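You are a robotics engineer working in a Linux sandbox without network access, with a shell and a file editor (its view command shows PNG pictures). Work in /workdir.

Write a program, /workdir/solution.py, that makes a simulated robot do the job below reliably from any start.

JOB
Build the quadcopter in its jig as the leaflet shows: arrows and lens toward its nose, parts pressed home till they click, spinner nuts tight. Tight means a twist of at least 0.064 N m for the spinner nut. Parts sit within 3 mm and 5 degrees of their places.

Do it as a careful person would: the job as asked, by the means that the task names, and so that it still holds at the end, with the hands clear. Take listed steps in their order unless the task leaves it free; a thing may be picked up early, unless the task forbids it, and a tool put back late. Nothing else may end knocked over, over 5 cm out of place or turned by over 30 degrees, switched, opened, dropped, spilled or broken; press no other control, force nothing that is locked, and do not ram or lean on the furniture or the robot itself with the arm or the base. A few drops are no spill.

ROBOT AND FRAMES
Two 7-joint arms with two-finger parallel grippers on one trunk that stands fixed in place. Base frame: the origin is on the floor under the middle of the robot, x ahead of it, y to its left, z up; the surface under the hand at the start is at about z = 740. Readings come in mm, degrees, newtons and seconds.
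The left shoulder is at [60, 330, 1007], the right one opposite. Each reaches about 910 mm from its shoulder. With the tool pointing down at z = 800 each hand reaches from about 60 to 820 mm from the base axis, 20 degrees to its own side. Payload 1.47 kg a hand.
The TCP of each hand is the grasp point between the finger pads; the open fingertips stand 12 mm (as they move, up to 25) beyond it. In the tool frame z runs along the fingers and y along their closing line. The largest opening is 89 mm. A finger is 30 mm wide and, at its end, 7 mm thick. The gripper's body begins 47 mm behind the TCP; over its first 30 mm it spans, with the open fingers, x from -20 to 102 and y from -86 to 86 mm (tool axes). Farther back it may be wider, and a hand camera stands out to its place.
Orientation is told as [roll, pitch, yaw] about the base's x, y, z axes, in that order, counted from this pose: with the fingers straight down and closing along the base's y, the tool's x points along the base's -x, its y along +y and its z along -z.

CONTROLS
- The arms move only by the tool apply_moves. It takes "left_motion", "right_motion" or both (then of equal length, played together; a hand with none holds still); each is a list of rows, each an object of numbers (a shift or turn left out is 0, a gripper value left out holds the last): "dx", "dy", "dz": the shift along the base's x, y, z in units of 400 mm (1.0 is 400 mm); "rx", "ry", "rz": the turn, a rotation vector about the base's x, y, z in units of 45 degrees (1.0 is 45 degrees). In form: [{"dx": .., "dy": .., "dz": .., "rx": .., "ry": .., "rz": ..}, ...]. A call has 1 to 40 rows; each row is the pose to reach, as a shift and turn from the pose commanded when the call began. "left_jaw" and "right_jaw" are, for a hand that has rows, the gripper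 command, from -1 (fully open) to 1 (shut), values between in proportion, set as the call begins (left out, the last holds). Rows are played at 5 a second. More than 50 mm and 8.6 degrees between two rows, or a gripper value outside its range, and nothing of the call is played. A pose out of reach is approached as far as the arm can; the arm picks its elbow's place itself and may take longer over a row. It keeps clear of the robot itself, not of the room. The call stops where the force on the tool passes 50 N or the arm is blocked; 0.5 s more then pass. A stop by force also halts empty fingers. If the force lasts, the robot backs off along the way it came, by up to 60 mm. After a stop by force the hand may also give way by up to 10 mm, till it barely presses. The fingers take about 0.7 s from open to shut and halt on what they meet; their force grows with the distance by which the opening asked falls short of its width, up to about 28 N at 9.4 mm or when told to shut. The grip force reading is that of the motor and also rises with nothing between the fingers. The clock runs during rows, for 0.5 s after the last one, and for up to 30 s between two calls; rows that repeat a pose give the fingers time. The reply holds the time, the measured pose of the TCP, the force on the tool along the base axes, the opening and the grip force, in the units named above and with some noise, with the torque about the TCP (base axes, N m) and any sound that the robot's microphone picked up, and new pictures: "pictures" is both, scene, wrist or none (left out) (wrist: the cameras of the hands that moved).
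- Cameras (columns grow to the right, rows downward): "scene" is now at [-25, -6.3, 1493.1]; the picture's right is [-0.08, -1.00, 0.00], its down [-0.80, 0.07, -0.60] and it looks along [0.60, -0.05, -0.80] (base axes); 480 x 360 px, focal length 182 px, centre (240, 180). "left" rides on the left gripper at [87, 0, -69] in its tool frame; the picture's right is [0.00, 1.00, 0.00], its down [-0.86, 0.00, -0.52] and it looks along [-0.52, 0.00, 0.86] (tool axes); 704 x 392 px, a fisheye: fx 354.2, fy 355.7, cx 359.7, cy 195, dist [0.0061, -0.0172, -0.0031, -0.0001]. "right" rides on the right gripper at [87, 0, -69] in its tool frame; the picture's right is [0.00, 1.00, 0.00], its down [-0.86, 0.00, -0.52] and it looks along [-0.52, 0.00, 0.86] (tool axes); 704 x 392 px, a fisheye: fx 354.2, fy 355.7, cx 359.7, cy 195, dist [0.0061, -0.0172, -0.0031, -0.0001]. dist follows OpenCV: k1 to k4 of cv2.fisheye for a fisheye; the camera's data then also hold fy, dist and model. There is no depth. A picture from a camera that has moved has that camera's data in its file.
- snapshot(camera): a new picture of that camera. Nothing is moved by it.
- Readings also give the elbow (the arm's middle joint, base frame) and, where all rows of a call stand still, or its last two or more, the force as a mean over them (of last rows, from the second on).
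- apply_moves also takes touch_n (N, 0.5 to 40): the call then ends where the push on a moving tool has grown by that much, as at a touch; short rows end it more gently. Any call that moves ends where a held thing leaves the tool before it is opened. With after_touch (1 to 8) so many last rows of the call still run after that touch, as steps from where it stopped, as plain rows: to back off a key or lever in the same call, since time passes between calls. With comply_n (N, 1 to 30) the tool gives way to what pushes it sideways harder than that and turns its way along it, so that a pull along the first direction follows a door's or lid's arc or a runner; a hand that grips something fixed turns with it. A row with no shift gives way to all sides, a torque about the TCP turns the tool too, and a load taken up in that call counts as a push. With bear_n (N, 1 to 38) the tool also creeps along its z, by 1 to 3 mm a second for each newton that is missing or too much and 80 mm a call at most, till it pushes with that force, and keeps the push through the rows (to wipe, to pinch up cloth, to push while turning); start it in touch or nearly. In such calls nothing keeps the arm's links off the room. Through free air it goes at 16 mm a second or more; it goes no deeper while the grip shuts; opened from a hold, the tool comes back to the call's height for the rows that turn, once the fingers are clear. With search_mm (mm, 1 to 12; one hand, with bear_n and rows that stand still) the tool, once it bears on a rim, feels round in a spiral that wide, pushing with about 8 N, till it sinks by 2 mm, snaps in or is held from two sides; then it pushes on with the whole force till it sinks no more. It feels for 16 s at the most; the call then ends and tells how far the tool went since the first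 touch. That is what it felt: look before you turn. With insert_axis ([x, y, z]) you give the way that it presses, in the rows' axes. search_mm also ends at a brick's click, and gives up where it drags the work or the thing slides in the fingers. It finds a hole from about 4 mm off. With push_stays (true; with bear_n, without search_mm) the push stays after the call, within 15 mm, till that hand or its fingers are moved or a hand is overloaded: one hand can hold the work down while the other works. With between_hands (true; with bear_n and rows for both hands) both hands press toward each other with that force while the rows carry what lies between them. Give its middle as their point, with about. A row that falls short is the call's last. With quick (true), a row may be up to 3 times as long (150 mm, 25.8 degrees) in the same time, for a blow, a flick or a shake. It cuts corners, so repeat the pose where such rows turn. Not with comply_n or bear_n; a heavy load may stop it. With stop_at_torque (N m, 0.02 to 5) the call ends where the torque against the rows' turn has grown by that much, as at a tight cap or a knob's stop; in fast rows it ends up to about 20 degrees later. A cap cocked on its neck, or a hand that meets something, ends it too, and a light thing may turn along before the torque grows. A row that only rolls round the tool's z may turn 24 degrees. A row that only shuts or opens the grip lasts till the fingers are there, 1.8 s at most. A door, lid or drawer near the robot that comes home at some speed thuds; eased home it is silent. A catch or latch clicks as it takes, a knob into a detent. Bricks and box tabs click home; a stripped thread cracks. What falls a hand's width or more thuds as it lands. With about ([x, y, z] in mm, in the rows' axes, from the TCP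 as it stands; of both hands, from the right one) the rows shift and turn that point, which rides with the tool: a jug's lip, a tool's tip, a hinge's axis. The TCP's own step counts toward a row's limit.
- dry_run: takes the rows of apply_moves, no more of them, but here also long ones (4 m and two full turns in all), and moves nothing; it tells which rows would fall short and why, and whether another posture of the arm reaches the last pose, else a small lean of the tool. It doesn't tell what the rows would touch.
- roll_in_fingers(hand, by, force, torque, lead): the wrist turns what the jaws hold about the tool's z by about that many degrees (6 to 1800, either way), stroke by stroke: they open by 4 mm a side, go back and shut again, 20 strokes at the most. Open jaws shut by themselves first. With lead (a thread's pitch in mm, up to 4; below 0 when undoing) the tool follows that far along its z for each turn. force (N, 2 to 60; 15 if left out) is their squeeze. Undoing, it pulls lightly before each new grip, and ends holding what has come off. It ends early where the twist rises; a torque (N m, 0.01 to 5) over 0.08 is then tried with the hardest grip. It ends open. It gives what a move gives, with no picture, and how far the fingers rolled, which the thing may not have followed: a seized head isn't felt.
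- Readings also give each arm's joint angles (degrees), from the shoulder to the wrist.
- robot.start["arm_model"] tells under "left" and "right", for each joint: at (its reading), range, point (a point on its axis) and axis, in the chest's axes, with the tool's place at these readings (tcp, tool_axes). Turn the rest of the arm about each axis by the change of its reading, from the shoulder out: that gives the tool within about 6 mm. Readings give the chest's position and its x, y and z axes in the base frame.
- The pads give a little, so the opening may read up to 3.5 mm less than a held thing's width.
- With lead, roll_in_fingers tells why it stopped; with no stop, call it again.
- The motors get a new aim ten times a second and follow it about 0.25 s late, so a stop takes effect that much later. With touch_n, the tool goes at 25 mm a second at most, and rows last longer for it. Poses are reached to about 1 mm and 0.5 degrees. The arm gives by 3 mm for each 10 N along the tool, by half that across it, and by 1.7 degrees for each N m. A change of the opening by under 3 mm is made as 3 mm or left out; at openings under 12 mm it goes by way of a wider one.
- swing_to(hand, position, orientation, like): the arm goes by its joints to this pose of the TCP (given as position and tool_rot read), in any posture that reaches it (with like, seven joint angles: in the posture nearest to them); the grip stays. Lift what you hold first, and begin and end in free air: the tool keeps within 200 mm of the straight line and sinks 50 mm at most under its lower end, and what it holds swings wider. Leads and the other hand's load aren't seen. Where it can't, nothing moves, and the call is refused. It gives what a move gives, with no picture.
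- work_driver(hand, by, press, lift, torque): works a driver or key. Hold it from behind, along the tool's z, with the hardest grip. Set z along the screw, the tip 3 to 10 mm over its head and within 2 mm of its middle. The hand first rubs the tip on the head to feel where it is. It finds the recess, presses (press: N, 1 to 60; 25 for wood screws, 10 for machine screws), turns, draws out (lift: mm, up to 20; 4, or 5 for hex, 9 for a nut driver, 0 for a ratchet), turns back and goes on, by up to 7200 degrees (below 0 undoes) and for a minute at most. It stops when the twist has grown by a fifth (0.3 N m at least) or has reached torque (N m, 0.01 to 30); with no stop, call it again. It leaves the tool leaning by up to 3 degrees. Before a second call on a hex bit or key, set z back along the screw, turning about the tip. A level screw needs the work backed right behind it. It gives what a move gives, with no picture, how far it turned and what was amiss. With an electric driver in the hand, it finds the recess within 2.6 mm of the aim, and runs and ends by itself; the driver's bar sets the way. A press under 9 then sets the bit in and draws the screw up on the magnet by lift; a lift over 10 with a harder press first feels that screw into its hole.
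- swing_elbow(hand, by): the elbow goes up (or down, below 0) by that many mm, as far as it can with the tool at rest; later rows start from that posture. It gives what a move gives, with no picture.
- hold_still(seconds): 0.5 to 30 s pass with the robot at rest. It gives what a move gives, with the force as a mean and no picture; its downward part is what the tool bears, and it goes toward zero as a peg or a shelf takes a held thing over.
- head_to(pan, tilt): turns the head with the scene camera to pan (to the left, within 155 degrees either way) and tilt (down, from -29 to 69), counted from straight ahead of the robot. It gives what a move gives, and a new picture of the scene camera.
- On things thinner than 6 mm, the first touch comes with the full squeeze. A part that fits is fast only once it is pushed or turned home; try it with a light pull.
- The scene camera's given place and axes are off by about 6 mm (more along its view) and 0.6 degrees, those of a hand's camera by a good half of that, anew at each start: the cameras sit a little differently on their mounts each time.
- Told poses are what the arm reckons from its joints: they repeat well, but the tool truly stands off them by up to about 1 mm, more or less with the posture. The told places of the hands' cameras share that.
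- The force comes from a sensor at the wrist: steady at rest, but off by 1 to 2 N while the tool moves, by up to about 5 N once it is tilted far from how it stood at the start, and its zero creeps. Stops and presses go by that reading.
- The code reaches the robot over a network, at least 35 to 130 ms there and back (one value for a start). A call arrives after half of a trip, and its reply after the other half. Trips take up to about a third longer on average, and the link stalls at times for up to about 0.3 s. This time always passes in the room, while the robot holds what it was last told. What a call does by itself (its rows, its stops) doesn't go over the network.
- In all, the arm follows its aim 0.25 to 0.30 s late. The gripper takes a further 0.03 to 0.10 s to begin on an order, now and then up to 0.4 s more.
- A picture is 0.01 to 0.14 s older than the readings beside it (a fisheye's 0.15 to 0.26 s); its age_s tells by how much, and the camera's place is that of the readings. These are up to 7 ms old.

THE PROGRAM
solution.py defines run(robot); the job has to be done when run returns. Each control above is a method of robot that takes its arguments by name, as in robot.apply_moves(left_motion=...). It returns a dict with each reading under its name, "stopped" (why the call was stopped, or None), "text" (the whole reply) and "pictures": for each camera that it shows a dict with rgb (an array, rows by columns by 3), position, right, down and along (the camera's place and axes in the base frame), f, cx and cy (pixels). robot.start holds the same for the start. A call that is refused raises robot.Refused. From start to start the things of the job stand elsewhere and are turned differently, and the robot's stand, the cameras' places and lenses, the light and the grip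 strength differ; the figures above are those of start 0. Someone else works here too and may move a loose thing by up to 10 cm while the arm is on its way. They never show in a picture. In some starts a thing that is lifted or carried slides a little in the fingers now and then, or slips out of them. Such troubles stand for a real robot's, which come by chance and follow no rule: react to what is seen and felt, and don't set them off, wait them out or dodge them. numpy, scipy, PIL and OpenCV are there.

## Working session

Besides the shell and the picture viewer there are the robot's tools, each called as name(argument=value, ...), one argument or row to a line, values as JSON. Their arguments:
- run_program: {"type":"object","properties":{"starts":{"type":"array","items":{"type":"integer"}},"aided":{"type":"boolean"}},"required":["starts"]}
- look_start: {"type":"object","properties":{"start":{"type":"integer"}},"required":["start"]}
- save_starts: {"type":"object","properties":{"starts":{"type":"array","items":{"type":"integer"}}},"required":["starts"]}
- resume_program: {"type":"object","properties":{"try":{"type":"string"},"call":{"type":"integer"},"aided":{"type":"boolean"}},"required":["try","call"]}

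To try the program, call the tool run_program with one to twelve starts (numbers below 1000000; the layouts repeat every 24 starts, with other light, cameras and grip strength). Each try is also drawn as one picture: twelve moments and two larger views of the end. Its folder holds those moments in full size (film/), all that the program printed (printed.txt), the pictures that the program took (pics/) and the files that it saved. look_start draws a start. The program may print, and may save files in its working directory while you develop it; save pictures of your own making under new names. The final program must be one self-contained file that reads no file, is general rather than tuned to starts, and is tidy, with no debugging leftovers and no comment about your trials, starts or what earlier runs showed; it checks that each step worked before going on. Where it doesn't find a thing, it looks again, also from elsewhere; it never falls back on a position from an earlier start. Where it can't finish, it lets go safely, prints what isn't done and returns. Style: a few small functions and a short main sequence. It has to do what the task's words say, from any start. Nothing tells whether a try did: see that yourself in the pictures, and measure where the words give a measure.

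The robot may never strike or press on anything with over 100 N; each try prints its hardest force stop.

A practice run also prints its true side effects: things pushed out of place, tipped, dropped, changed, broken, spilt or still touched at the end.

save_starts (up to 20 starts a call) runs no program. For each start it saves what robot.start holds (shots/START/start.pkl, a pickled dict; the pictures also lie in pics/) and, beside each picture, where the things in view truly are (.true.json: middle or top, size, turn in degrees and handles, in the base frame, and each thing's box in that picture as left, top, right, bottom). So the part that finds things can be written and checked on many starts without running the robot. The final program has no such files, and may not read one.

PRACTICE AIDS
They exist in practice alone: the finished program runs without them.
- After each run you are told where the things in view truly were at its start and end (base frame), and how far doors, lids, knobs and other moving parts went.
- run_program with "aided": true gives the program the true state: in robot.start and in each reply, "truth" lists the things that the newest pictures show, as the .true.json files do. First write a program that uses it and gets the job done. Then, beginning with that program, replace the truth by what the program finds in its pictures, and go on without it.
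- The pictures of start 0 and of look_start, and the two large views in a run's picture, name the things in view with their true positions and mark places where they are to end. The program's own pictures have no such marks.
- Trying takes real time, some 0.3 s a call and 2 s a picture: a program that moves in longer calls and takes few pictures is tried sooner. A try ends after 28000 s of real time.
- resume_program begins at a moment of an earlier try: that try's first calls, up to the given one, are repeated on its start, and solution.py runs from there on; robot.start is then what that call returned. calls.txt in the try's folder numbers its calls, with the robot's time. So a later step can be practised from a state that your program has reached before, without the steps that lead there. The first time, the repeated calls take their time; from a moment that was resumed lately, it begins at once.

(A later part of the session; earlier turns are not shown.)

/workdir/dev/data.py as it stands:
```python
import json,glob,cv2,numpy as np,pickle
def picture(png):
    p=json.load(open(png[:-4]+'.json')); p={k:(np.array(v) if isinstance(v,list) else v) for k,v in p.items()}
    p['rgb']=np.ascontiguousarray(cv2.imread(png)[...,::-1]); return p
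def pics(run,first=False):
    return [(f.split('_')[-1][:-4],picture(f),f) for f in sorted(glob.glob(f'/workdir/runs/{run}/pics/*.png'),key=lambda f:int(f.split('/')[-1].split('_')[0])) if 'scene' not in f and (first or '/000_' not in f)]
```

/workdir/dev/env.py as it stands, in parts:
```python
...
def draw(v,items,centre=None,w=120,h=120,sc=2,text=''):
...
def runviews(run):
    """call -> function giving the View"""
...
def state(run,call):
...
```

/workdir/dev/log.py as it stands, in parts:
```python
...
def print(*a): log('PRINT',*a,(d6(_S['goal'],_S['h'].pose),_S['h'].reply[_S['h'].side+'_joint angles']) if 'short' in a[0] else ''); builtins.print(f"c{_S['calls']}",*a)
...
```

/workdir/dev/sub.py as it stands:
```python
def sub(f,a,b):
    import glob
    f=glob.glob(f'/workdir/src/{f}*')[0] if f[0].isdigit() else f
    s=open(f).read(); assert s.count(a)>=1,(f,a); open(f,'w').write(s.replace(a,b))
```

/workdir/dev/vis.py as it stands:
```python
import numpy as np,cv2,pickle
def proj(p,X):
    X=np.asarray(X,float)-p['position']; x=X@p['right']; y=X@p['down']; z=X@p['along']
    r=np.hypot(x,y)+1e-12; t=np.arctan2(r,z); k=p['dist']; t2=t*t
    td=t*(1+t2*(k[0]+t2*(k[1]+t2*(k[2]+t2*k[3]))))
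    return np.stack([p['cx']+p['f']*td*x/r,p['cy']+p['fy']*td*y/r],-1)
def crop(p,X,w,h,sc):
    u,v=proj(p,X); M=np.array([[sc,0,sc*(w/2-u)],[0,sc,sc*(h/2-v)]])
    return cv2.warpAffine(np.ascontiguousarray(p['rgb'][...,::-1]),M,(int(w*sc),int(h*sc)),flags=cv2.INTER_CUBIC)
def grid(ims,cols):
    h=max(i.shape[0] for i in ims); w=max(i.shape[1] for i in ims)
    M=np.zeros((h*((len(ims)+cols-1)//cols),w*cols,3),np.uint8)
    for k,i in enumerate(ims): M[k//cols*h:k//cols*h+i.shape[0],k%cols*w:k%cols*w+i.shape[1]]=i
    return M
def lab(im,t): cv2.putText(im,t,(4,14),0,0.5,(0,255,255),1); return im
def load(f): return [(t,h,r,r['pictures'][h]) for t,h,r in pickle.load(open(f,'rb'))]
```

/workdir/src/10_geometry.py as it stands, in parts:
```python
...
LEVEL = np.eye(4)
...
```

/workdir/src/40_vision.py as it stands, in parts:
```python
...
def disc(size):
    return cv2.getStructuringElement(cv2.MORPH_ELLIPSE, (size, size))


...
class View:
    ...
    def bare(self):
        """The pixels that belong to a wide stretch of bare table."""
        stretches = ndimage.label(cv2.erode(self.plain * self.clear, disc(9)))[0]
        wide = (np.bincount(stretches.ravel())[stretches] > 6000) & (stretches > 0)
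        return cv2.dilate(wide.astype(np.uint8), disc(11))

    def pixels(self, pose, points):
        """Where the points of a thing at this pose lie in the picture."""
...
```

View /workdir/v/a.png

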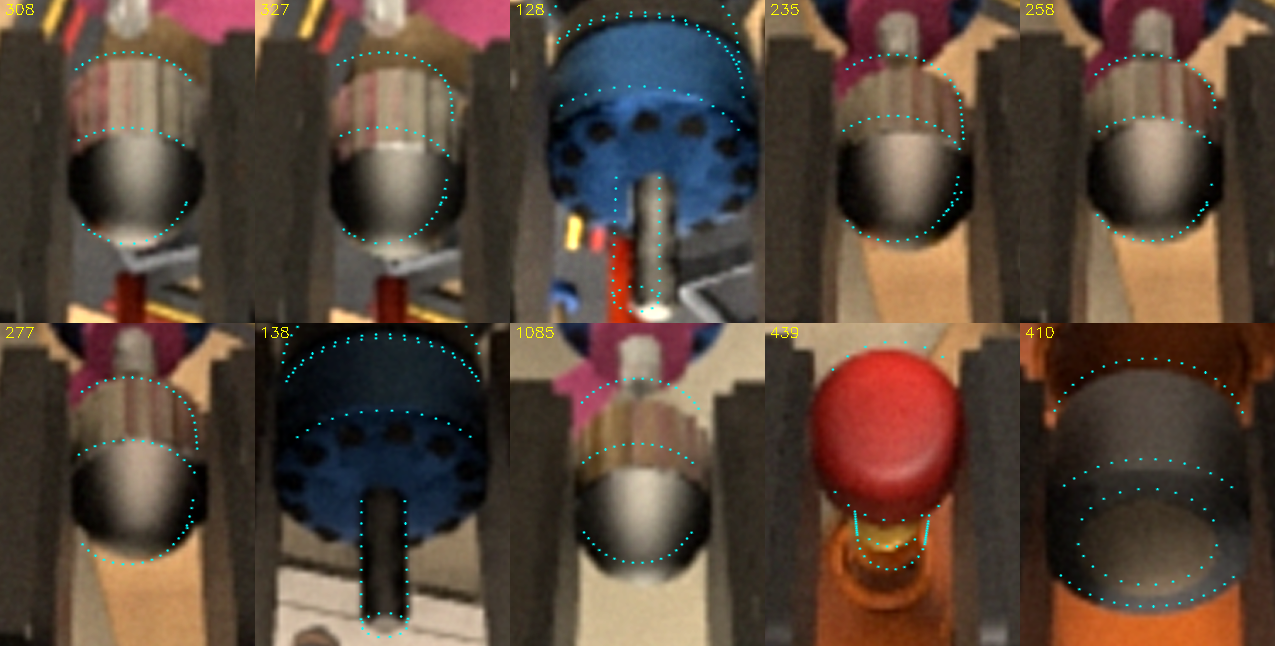

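```bash
cd /workdir; cat > /tmp/a.py <<'E'
exec(open('dev/env.py').read())
b=state('036_start0',243); V=runviews('036_start0')
print(len(b.clutter),b.clutter[:,1].max(),b.bounds.min(0),b.bounds.max(0))
v=V[273](); im=draw(v,[],None,sc=1)
for q in v.pixels(LEVEL,b.clutter): cv2.circle(im,(int(q[0]),int(q[1])),1,(0,255,0),-1)
q=v.pixels(LEVEL,np.array([548,345,740.])); cv2.circle(im,(int(q[0]),int(q[1])),4,(0,0,255),1)
s=cv2.imread('runs/036_start0/film/09_528s.png'); s=cv2.resize(s,(int(s.shape[1]*392/s.shape[0]),392))
cv2.imwrite('v/b.png',np.hstack([im,s]))
E
rm -f v/b.png; python /tmp/a.py
```

```text
784 -48.0 [ 270.84 -600.59  744.2 ] [990.56 539.41 781.98]
```

View /workdir/v/b.png

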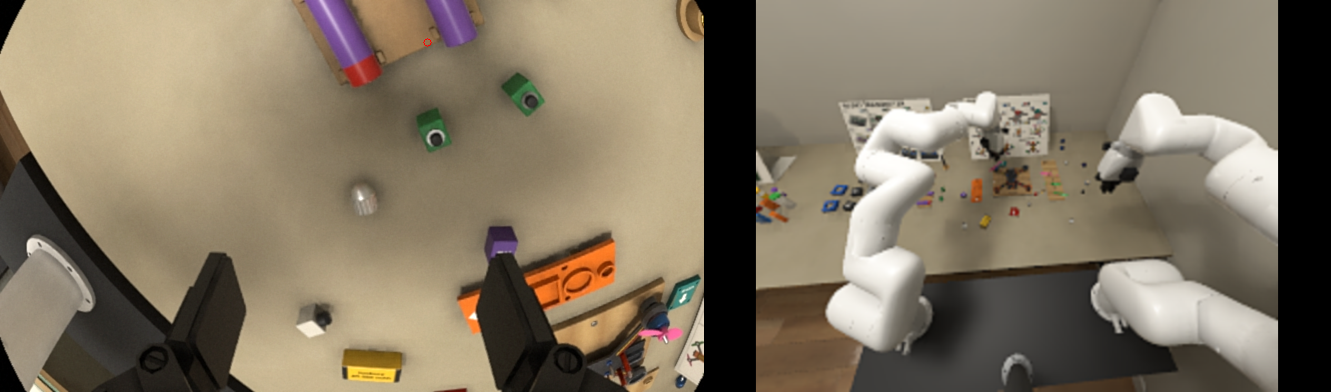

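```bash
cd /workdir; python - <<'E'
exec(open('dev/sub.py').read())
sub('40',"return cv2.dilate(wide.astype(np.uint8), disc(11))","return cv2.dilate(wide.astype(np.uint8), disc(11)) * self.clear")
E
cat dev/u1.py | head -40; ls dev/*.pkl | wc -l
```

```text
exec(open('/workdir/dev/env.py').read())
for n in map(int,sys.argv[1:]):
    t0=time.time(); P=pics(f'016_start{n}'); H={s:FakeHand(s) for s in('left','right')}
    for s,h in H.items(): h.cast=castof([p for t,p,f in P if t==s]).astype('f')
    V=[View(H[s],p,89) for s,p,f in P]
    F={h:find_frame([v for v in V if v.hand is h])[1] for h in H.values()}
    fr=calibrate(V,F); V=[View(H[s],p,89) for s,p,f in P]
    things=[Thing(FRAME,fr),Thing(JIG,fr)]
    s,rk=find_rack([v.without(things) for v in V],fr); rack=Thing(RACK,rk)
    sky=skyline(V); sky=sky[gap(sky,np.vstack([t.points for t in things+[rack]]))>12]; tall=sky[sky[:,2]>TABLE+70]
    line=f'{n}: rack {s:.2f} {m6(inverse(fr)@rk)[[0,1,5]].round()} '; T=truths(n)
    for name in ['deck','battery','speed controller','flight controller','receiver','antenna','motor','pink propeller','green propeller','camera','puck','nut']:
        kind=KINDS[name]; need=sum(a==name for a,_ in SEATS); line+=f' {name[:4]} '
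        for rnd in range(2):
            if need<=0: break
            W=[v.without(things+([] if 'prop' in name else [rack])) for v in V]; Cn=candidates(W,kind,kind.supplied)
            for s,p in Cn[:need+2]:
                W=[v.without(things) for v in nearest(V,p[:3,3])]; s=likeness(W,kind.shape,p)[0]; th=Thing(kind.shape,p,kind)
                ok=min([np.linalg.norm(np.array(t['centre'])-th.middle) for t in T if name in t['name']],default=-1)
                line+='' if s<0.1 else f"{'' if need>0 else '/'}{int(s*100)}{'?' if ok<0 else '' if ok<4 else '~' if ok<9 else 'x'},"
                if need<=0: break
                if s>0.35: things.append(th); need-=1
    print(line,round(time.time()-t0))
    0 and pickle.dump((fr,rk,sky,[(t.kind.name,t.pose) for t in things[2:]]),open(f'/workdir/dev/world_{n}.pkl','wb'))
26
```

```bash
cd /workdir; wc -l src/*.py; ls dev; ls; cat src/10_geometry.py src/20_shapes.py src/25_parts.py
```

```text
  106 src/10_geometry.py
  114 src/20_shapes.py
  122 src/25_parts.py
  207 src/30_arm.py
  297 src/40_vision.py
  127 src/50_bench.py
  174 src/60_plan.py
  207 src/70_work.py
  247 src/80_build.py
 1601 total
ba.py
build.sh
cal1.pkl
cal_0.pkl
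cal_1.pkl
cal_10.pkl
cal_11.pkl
cal_1b.pkl
cal_2.pkl
cal_3.pkl
cal_4.pkl
cal_5.pkl
cal_6.pkl
cal_7.pkl
cal_8.pkl
cal_9.pkl
data.py
env.py
l
last.sh
lg
lib0.py
lib1.py
log.py
m1.py
m2.py
m3.py
m4.py
meas.py
mont.py
res.sh
sub.py
summ.py
t1.py
t2.py
t3.py
t4.py
t5.py
t6.py
t7.py
t8.py
t9.py
u1.py
u2.py
u3.py
u4.py
u5.py
u6.py
vis.py
world_0.pkl
world_1.pkl
world_10.pkl
world_11.pkl
world_2.pkl
world_3.pkl
world_4.pkl
world_5.pkl
world_6.pkl
world_7.pkl
world_8.pkl
world_9.pkl
x1.py
x2.py
x3.py
x4.py
x_survey.py
xlib.py
y1.py
dev
pics
runs
shots
solution.py
src
start0
v
"""Builds the quadcopter in its jig, step by step as its leaflet shows.

Parts are found by fitting their shapes to the pictures of the hand cameras. Each one is picked up,
set down and taken again until it is upright and within reach, then fitted, pressed home and checked.
Lengths are in mm and angles in degrees. A pose is a 4 x 4 matrix.
"""
from collections import Counter, namedtuple
from contextlib import suppress
from copy import copy
from functools import cache, cached_property
from itertools import chain, pairwise, product

import cv2
import numpy as np
from scipy import ndimage
from scipy.spatial import ConvexHull, cKDTree
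from scipy.spatial.transform import Rotation

TABLE = 740.0
UP = np.array([0.0, 0.0, 1.0])
LEVEL = np.eye(4)


# ---------------------------------------------------------------- poses

def dot(u, v):
    return (u * v).sum(-1, keepdims=True)


def unit(v):
    return v / (np.sqrt(dot(v, v)) + 1e-12)


def shift(x=0.0, y=0.0, z=0.0):
    pose = np.eye(4)
    pose[:3, 3] = x, y, z
    return pose


def turn(x=0.0, y=0.0, z=0.0):
    """The pose that turns by this rotation vector."""
    pose = np.eye(4)
    pose[:3, :3] = cv2.Rodrigues(np.radians([x, y, z]))[0]
    return pose


def raised(pose, by):
    return shift(z=by) @ pose


def inverse(pose):
    return np.linalg.inv(pose)


def carry(pose, points):
    return np.asarray(points) @ pose[:3, :3].T + pose[:3, 3]


def turn_between(a, b):
    """The rotation vector, in base axes, that takes pose a to pose b."""
    return Rotation.from_matrix(b[:3, :3] @ a[:3, :3].T).as_rotvec(degrees=True)


def angle(u, v):
    return np.degrees(np.arccos(np.clip(unit(u) @ unit(v), -1, 1)))


def distance(a, b):
    return np.linalg.norm(a[:3, 3] - b[:3, 3])


def twist(a, b):
    return np.linalg.norm(turn_between(a, b))


def alike(poses, pose):
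    """Which of the poses are turned within some 20 degrees of this one."""
    return (poses[:, :3, :3] * pose[:3, :3]).sum((1, 2)) > 2.88


def righted(pose):
    """Where something comes to rest that is let go at this pose: upright, unless it lies on its side or is upright already."""
    axis, tilt = unit(np.cross(pose[:3, 2], UP)), angle(pose[:3, 2], UP)
    return shift(*pose[:2, 3], TABLE) @ turn(*axis * tilt) @ shift(*-pose[:3, 3]) @ pose if 10 < tilt < 50 else pose


def lean(poses):
    """How far tools lean from pointing straight down."""
    return np.degrees(np.arccos(np.clip(-poses[..., 2, 2], -1, 1)))


def heading(v):
    return np.degrees(np.arctan2(v[1], v[0]))


DOWN = turn(y=180)


def pose_of(position, orientation):
    pose = shift(*position)
    pose[:3, :3] = Rotation.from_euler("xyz", orientation, degrees=True).as_matrix()
    return pose @ DOWN


def orientation_of(pose):
    return Rotation.from_matrix((pose @ DOWN)[:3, :3]).as_euler("xyz", degrees=True)


# ---------------------------------------------------------------- shapes

def box(x, y, z):
    """The corners of a box. Each argument is a span, or a size that is centred on zero."""
    return np.array(list(product(*[(-s / 2, s / 2) if np.isscalar(s) else s for s in (x, y, z)])), float)


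def lathe(*profile, x=0.0, y=0.0, sides=24):
    """The corners of a round body, from pairs of radius and height."""
    around = np.arange(sides) * 2 * np.pi / sides
    return np.array([(x + r * np.cos(a), y + r * np.sin(a), z) for r, z in profile for a in around])


def rod(radius, z0, z1, **where):
    return lathe((radius, z0), (radius, z1), **where)


def film(z):
    """The span of a mark that is painted on a face at this height."""
    return z - 0.2, z + 0.2


def along(a, b, pitch):
    n = max(1, round(np.linalg.norm(b - a) / pitch))
    return a + (b - a) * ((np.arange(n) + 0.5) / n)[:, None]


class Solid:
    """A convex body of one colour. One without a colour only hides things and stands in the way."""

    def __init__(self, colour, corners):
        self.colour, self.hull = colour, ConvexHull(corners)
        self.corners = corners[self.hull.vertices]
        self.planes = np.unique(self.hull.equations.round(6), axis=0)
        self.middle = (corners.min(0) + corners.max(0)) / 2
        self.radius = np.linalg.norm(corners - self.middle, axis=1).max()
        self.painted = self.hull.volume < 0.21 * self.hull.area

    def edges(self, pitch):
        """Points along the edges, each with its tangent, the normals of its two faces and the way inward."""
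        hull = self.hull
        for i, (corners, others) in enumerate(zip(hull.simplices, hull.neighbors)):
            for k, j in enumerate(others):
                n, m = hull.equations[i, :3], hull.equations[j, :3]
                if j > i and n @ m < 0.9999:
                    a, b = hull.points[np.delete(corners, k)]
                    if np.linalg.norm(b - a) > 0.5:
                        yield from ((p, unit(b - a), n, m, unit(self.middle - p)) for p in along(a, b, pitch))

    def skin(self, pitch):
        """Points spread evenly over the surface, each with its normal."""
        a, b, c = self.hull.points[self.hull.simplices].transpose(1, 0, 2)
        area = np.cumsum(np.linalg.norm(np.cross(b - a, c - a), axis=1) / 2)
        k = np.arange(max(8, int(area[-1] / pitch ** 2))) + 0.5
        face = np.searchsorted(area, k / len(k) * area[-1])
        u, v = np.sqrt(k * 0.7549 % 1)[:, None], (k * 0.5698 % 1)[:, None]
        return np.stack([a[face] * (1 - u) + b[face] * u * (1 - v) + c[face] * u * v, self.hull.equations[face, :3]], 1)

    def hides(self, eye, points):
        """Which of the points lie behind or within this body, seen from the eye."""
        ray, to = points - eye, self.middle - eye
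        hidden = (ray @ to) ** 2 > (to @ to - self.radius ** 2) * (ray * ray).sum(1)
        if hidden.any():
            rate = ray[hidden] @ self.planes[:, :3].T + 1e-9
            cut = -(self.planes[:, :3] @ eye + self.planes[:, 3] + 0.1) / rate
            hidden[hidden] = np.where(rate < 0, cut, 0).max(1) < np.where(rate > 0, np.minimum(cut, 1), 1).min(1)
        return hidden

    def depth(self, points):
        """How far within this body the points lie; below zero outside it."""
        return -(points @ self.planes[:, :3].T + self.planes[:, 3]).max(1)


class Shape:
    """A set of convex bodies, sampled to be compared with pictures and with the gripper."""

    def __init__(self, *bodies, pitch=1.5):
        self.solids = [Solid(*body) for body in bodies]
        self.corners = np.vstack([solid.corners for solid in self.solids])
        self.middle = (self.corners.min(0) + self.corners.max(0)) / 2
        self.radius = np.linalg.norm(self.corners - self.middle, axis=1).max()
        self.edges, self.edge_colours, self.painted = self.bare([np.array(list(s.edges(pitch))) for s in self.solids])
        self.skin, self.skin_colours, self.marks = self.bare([solid.skin(1.5 * pitch) for solid in self.solids])
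        self.surface = np.vstack([self.edges[:, 0], self.skin[:, 0]])

    def bare(self, samples):
        """Those samples of the bodies that no other body covers, with their colours and whether they are paint."""
        owner = np.repeat(np.arange(len(samples)), [len(rows) for rows in samples])
        rows = np.concatenate(samples)
        bare = np.all([(owner == k) | (solid.depth(rows[:, 0]) < 0.01) for k, solid in enumerate(self.solids)], 0)
        colours = np.array([COLOURS.index(solid.colour) if solid.colour else -1 for solid in self.solids])
        return rows[bare], colours[owner[bare]], np.array([solid.painted for solid in self.solids])[owner[bare]]

    def hides(self, eye, points):
        return np.any([solid.hides(eye, points) for solid in self.solids], 0)

    def outline(self, eye):
        """The edges that show from the eye: points, tangents, ways inward, colours, and whether the colour ends."""
        points, tangents, n, m, inward = self.edges.transpose(1, 0, 2)
        sight = unit(eye - points)
        a, b, sharp = dot(sight, n)[:, 0], dot(sight, m)[:, 0], dot(n, m) < 0.6
        shows = ((a * b < 0) | (sharp[:, 0] & (a > 0.15) & (b > 0.15))) & (self.edge_colours >= 0)
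        shows[shows] = ~self.hides(eye, points[shows])
        tangents = np.where(sharp, tangents, unit(np.cross(n + m, sight)))
        return [rows[shows] for rows in (points, tangents, inward, self.edge_colours, (a * b < 0) | self.painted)]

    def faces(self, eye):
        """The points of the skin that show from the eye, their normals, colours, and whether they belong to a mark."""
        points, normals = self.skin.transpose(1, 0, 2)
        shows = (dot(unit(eye - points), normals)[:, 0] > 0.3) & (self.skin_colours >= 0)
        shows[shows] = ~self.hides(eye, points[shows])
        return [rows[shows] for rows in (points, normals, self.skin_colours, self.marks)]


# ---------------------------------------------------------------- the kit

# Hue, its tolerance and the least saturation, in a picture that is balanced on the table's colour.
HUES = {"red": (3, 9, 0.22), "orange": (22, 8, 0.25), "yellow": (47, 12, 0.14), "green": (130, 20, 0.12),
        "teal": (187, 14, 0.1), "blue": (221, 14, 0.14), "purple": (258, 16, 0.1), "pink": (318, 24, 0.1),
        "wood": (30, 22, 0.05)}
COLOURS = [*HUES, "black", "grey", "white", "silver", "chrome", "ribbed", "bold", "glint"]
QUARTERS = list(product((1, -1), (1, -1)))


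def arrow(x, z, size=1.0):
    head = np.array([(x + size * a, size * b, c) for a, b in ((13, 0), (4.5, 7), (4.5, -7)) for c in film(z)])
    return ("white", head), ("white", box((x - 3.5 * size, x + 4.5 * size), 5.6 * size, film(z)))


def board(colour):
    holes = [("black", rod(2.1, *film(z), x=15.25 * i, y=15.25 * j, sides=10)) for i, j in QUARTERS for z in (0, 8)]
    return Shape((colour, box(39.7, 39.7, (0, 8))), *arrow(0.4, 8), *holes)


def propeller(colour, pitch):
    oval = lathe(*[(np.sin(a), np.cos(a)) for a in np.linspace(0.2, np.pi - 0.2, 9)], sides=8)[:, ::-1] * (21, 6.8, 0.9)
    blades = [(colour, carry(turn(z=side) @ shift(24.2, 0, 4) @ turn(x=pitch), oval)) for side in (0, 180)]
    return Shape((colour, rod(6.5, 0, 8)), *[(None, rod(2.8, *film(z), sides=10)) for z in (0, 8)], *blades)


def frame_bodies():
    yield "grey", box(127, 50, (23, 28))
    for x, size, colour in ((50, (24, 24), "orange"), (-50, (27, 23), "grey")):
        yield colour, box((x - size[0] / 2, x + size[0] / 2), size[1], (27.5, 33))
        yield None, box((x - size[0] / 2 + 2, x + size[0] / 2 - 2), size[1] - 4, film(33))
    for i, j in QUARTERS:
        yield "grey", carry(shift(20 * i, 18 * j) @ turn(z=heading((46 * i, 56 * j))), box((0, 62), 13, (23, 27.8)))
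        yield "orange" if i > 0 else "grey", rod(15.7, 23, 34, x=66 * i, y=74 * j)
        yield None, rod(12.3, *film(34), x=66 * i, y=74 * j)
        yield "red", rod(3.5, 27.5, 53.5, x=32 * i, y=20 * j, sides=12)
        yield None, rod(2, 53, 61, x=32 * i, y=20 * j, sides=6)
        yield None, rod(1.6, 27.5, 50.5, x=15.25 * i, y=15.25 * j, sides=6)


FRAME = Shape(*frame_bodies(), pitch=2.5)
JIG = Shape((None, box(176, 192, (0, 10))), pitch=3)
RACK = Shape(("wood", box(260, 80, (0, 6))), (None, rod(8.5, 5, 17, x=-109, y=-20, sides=12)),
             *[(None, rod(r, 5, z, x=x, sides=8)) for x in (109, 59, 9, -41) for r, z in ((4.5, 16), (2, 21))],
             pitch=2.5)
MOTOR = Shape(("blue", rod(11.9, 7.5, 18.1)), ("black", rod(11.7, 0, 6.7)), (None, rod(11.2, 6, 20)),
              ("silver", rod(2.3, 19.5, 36, sides=12)))
RECEIVER = Shape(("purple", box(21.6, 17.5, (0, 17.8))), ("white", box(4.5, 9, film(17.8))))
CAMERA = Shape(("white", box(18.8, 18.8, (0, 20.8))), ("black", carry(shift(z=12.5) @ turn(y=90), rod(6, 9, 17.5))))
DECK = Shape(("orange", box(134, 50, (0, 5))), *arrow(56, 5, 0.75),
             *[("black", rod(2.6, *film(z), x=12 + 32 * i, y=20 * j, sides=10)) for i, j in QUARTERS for z in (0, 5)],
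             (None, box((-13, 50), 33, (4.5, 9.3))), (None, rod(13.7, 4.5, 9.4, x=-30, sides=12)),
             (None, rod(7, 4.5, 11, x=-55.5, sides=12)), pitch=2.5)
ANTENNA = Shape(("red", lathe((2.8, 40), (8, 44), (8, 56), (6, 58))), ("black", rod(2, 15.5, 41, sides=12)),
                ("yellow", rod(4.9, 0, 15.8)))
PUCK = Shape(("grey", rod(11, 0, 15.7)), ("wood", rod(7.2, *film(15.7))))
BATTERY = Shape(("yellow", box(57.5, 27.6, (0, 21.6))),
                *[("black", box(x, 27.2, film(21.6))) for x in ((-28.5, -23.4), (23.4, 28.5))], pitch=2)
NUT = Shape(("ribbed", rod(7.8, 0, 11.5)), ("black", rod(2.5, *film(0), sides=10)),
            ("chrome", lathe(*[(7 * np.cos(a), 11.3 + 7.7 * np.sin(a)) for a in np.linspace(0, 1.35, 5)], sides=16)),
            pitch=1.2)

UPRIGHT, LYING, ON_SIDE, OVER = LEVEL, turn(y=90), turn(x=90), turn(y=180)
ONE_WAY, TWO_WAYS, ROUND = [LEVEL], [LEVEL, turn(z=180)], [turn(z=a) for a in range(0, 360, 10)]

# shape: the first body of it is the one to look for. twins: the turns that leave it the same.
# pinches: the ways to grip it, each as the closing axis and the box between the pads.
# entry: how far above its seat it meets the seat's rim or pins. clicks: whether a catch holds it there.
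# supplied: the ways in which it may be laid out, each as a tilt and the height of what it lies on.
# tumbled: other tilts in which it may come to rest. rocking: tilts and heights from which it falls upright.
Kind = namedtuple("Kind", "name shape twins pinches entry clicks supplied tumbled rocking",
                  defaults=(True, [(UPRIGHT, 0)], [OVER, LYING, ON_SIDE], []))
BOARD_PINCHES = [("y", box(30, 39.7, (1, 7))), ("x", box(39.7, 30, (1, 7)))]
PROPELLER_PINCHES = [("y", box(0, 13, (1, 7))), ("z", box(9, 12, (0, 8))),
                     ("y", box((22, 26), 13, (2.3, 5.7))), ("z", box((26, 30), 8, (2, 6)))]
ON_RACK = [(UPRIGHT, 6), (UPRIGHT, 16), (ON_SIDE, 6), (UPRIGHT, 0)]
ROCKING = [(turn(y=a), 0) for a in (14, -14, 22, -22)]
TOPPLING = [(turn(x=a), 0.5) for a in (47, -47)]
KINDS = {kind.name: kind for kind in (
    Kind("motor", MOTOR, ROUND, [("y", box(0, 24, (1, 18))), ("z", box(2, 2, (0, 36)))], 6,
         supplied=[(LYING, 0)], tumbled=[UPRIGHT], rocking=ROCKING),
    Kind("speed controller", board("red"), ONE_WAY, BOARD_PINCHES, 19.5, clicks=False),
    Kind("flight controller", board("teal"), ONE_WAY, BOARD_PINCHES, 11.5),
    Kind("receiver", RECEIVER, TWO_WAYS,
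         [("y", box(18, 17.5, (2, 16))), ("x", box(21.6, 14, (2, 16))), ("z", box(18, 14, (0, 17.8)))], 5),
    Kind("camera", CAMERA, ONE_WAY,
         [("y", box(16, 18.8, (2, 19))), ("z", box(16, 16, (0, 20.8))), ("x", box((-9.4, 17.5), 6, (9.5, 15.5)))], 5,
         tumbled=[OVER, turn(y=-90), ON_SIDE, turn(x=-90)]),
    Kind("deck", DECK, ONE_WAY, [("y", box(30, 50, (0.5, 4.5)))], 7.5, supplied=[(UPRIGHT, 10)], tumbled=[UPRIGHT]),
    Kind("antenna", ANTENNA, ROUND, [("y", box(0, 16, (44, 56))), ("z", box(4, 4, (0, 58)))], 6,
         supplied=[(turn(y=86), 0)], tumbled=[]),
    Kind("puck", PUCK, ROUND, [("y", box(0, 22, (2, 14))), ("z", box(14, 14, (0, 15.7)))], 4.4,
         tumbled=[OVER, LYING], rocking=ROCKING),
    Kind("battery", BATTERY, TWO_WAYS,
         [("y", box(40, 27.6, (2, 20))), ("x", box(57.5, 22, (2, 20))), ("z", box(40, 22, (0, 21.6)))], 4.3,
         tumbled=[OVER, ON_SIDE]),
    *[Kind(f"{colour} propeller", propeller(colour, pitch), TWO_WAYS, PROPELLER_PINCHES, 16, clicks=False,
           supplied=ON_RACK, tumbled=[ON_SIDE], rocking=TOPPLING) for colour, pitch in (("pink", -15), ("green", 15))],
    Kind("nut", NUT, ROUND, [("y", box(0, 15.6, (1, 11))), ("z", box(2, 2, (0, 19)))], 4.5, clicks=False,
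         supplied=[(LYING, 0)], tumbled=[UPRIGHT], rocking=ROCKING),
)}

# The steps of the leaflet: for each, its parts with their seats in the frame's axes, whose x points to the nose.
# The seat of a nut is the place where its thread takes.
ARM_ENDS = [(66 * i, 74 * j) for i, j in QUARTERS]
LEAFLET = [
    [("motor", shift(x, y, 28)) for x, y in ARM_ENDS],
    [("speed controller", shift(0, 0, 31))],
    [("flight controller", shift(0, 0, 39))],
    [("receiver", shift(-50, 0, 28))],
    [("camera", shift(50, 0, 28))],
    [("deck", shift(-12, 0, 53.5))],
    [("puck", shift(-42, 0, 58.5))],
    [("antenna", shift(-67.5, 0, 58.5))],
    [("battery", shift(6, 0, 58.5))],
    [("pink propeller" if x * y > 0 else "green propeller", shift(x, y, 48) @ turn(z=heading((x, y)) + 90))
     for x, y in ARM_ENDS],
    [("nut", shift(x, y, 59.5)) for x, y in ARM_ENDS],
]
SEATS = list(chain(*LEAFLET))
```

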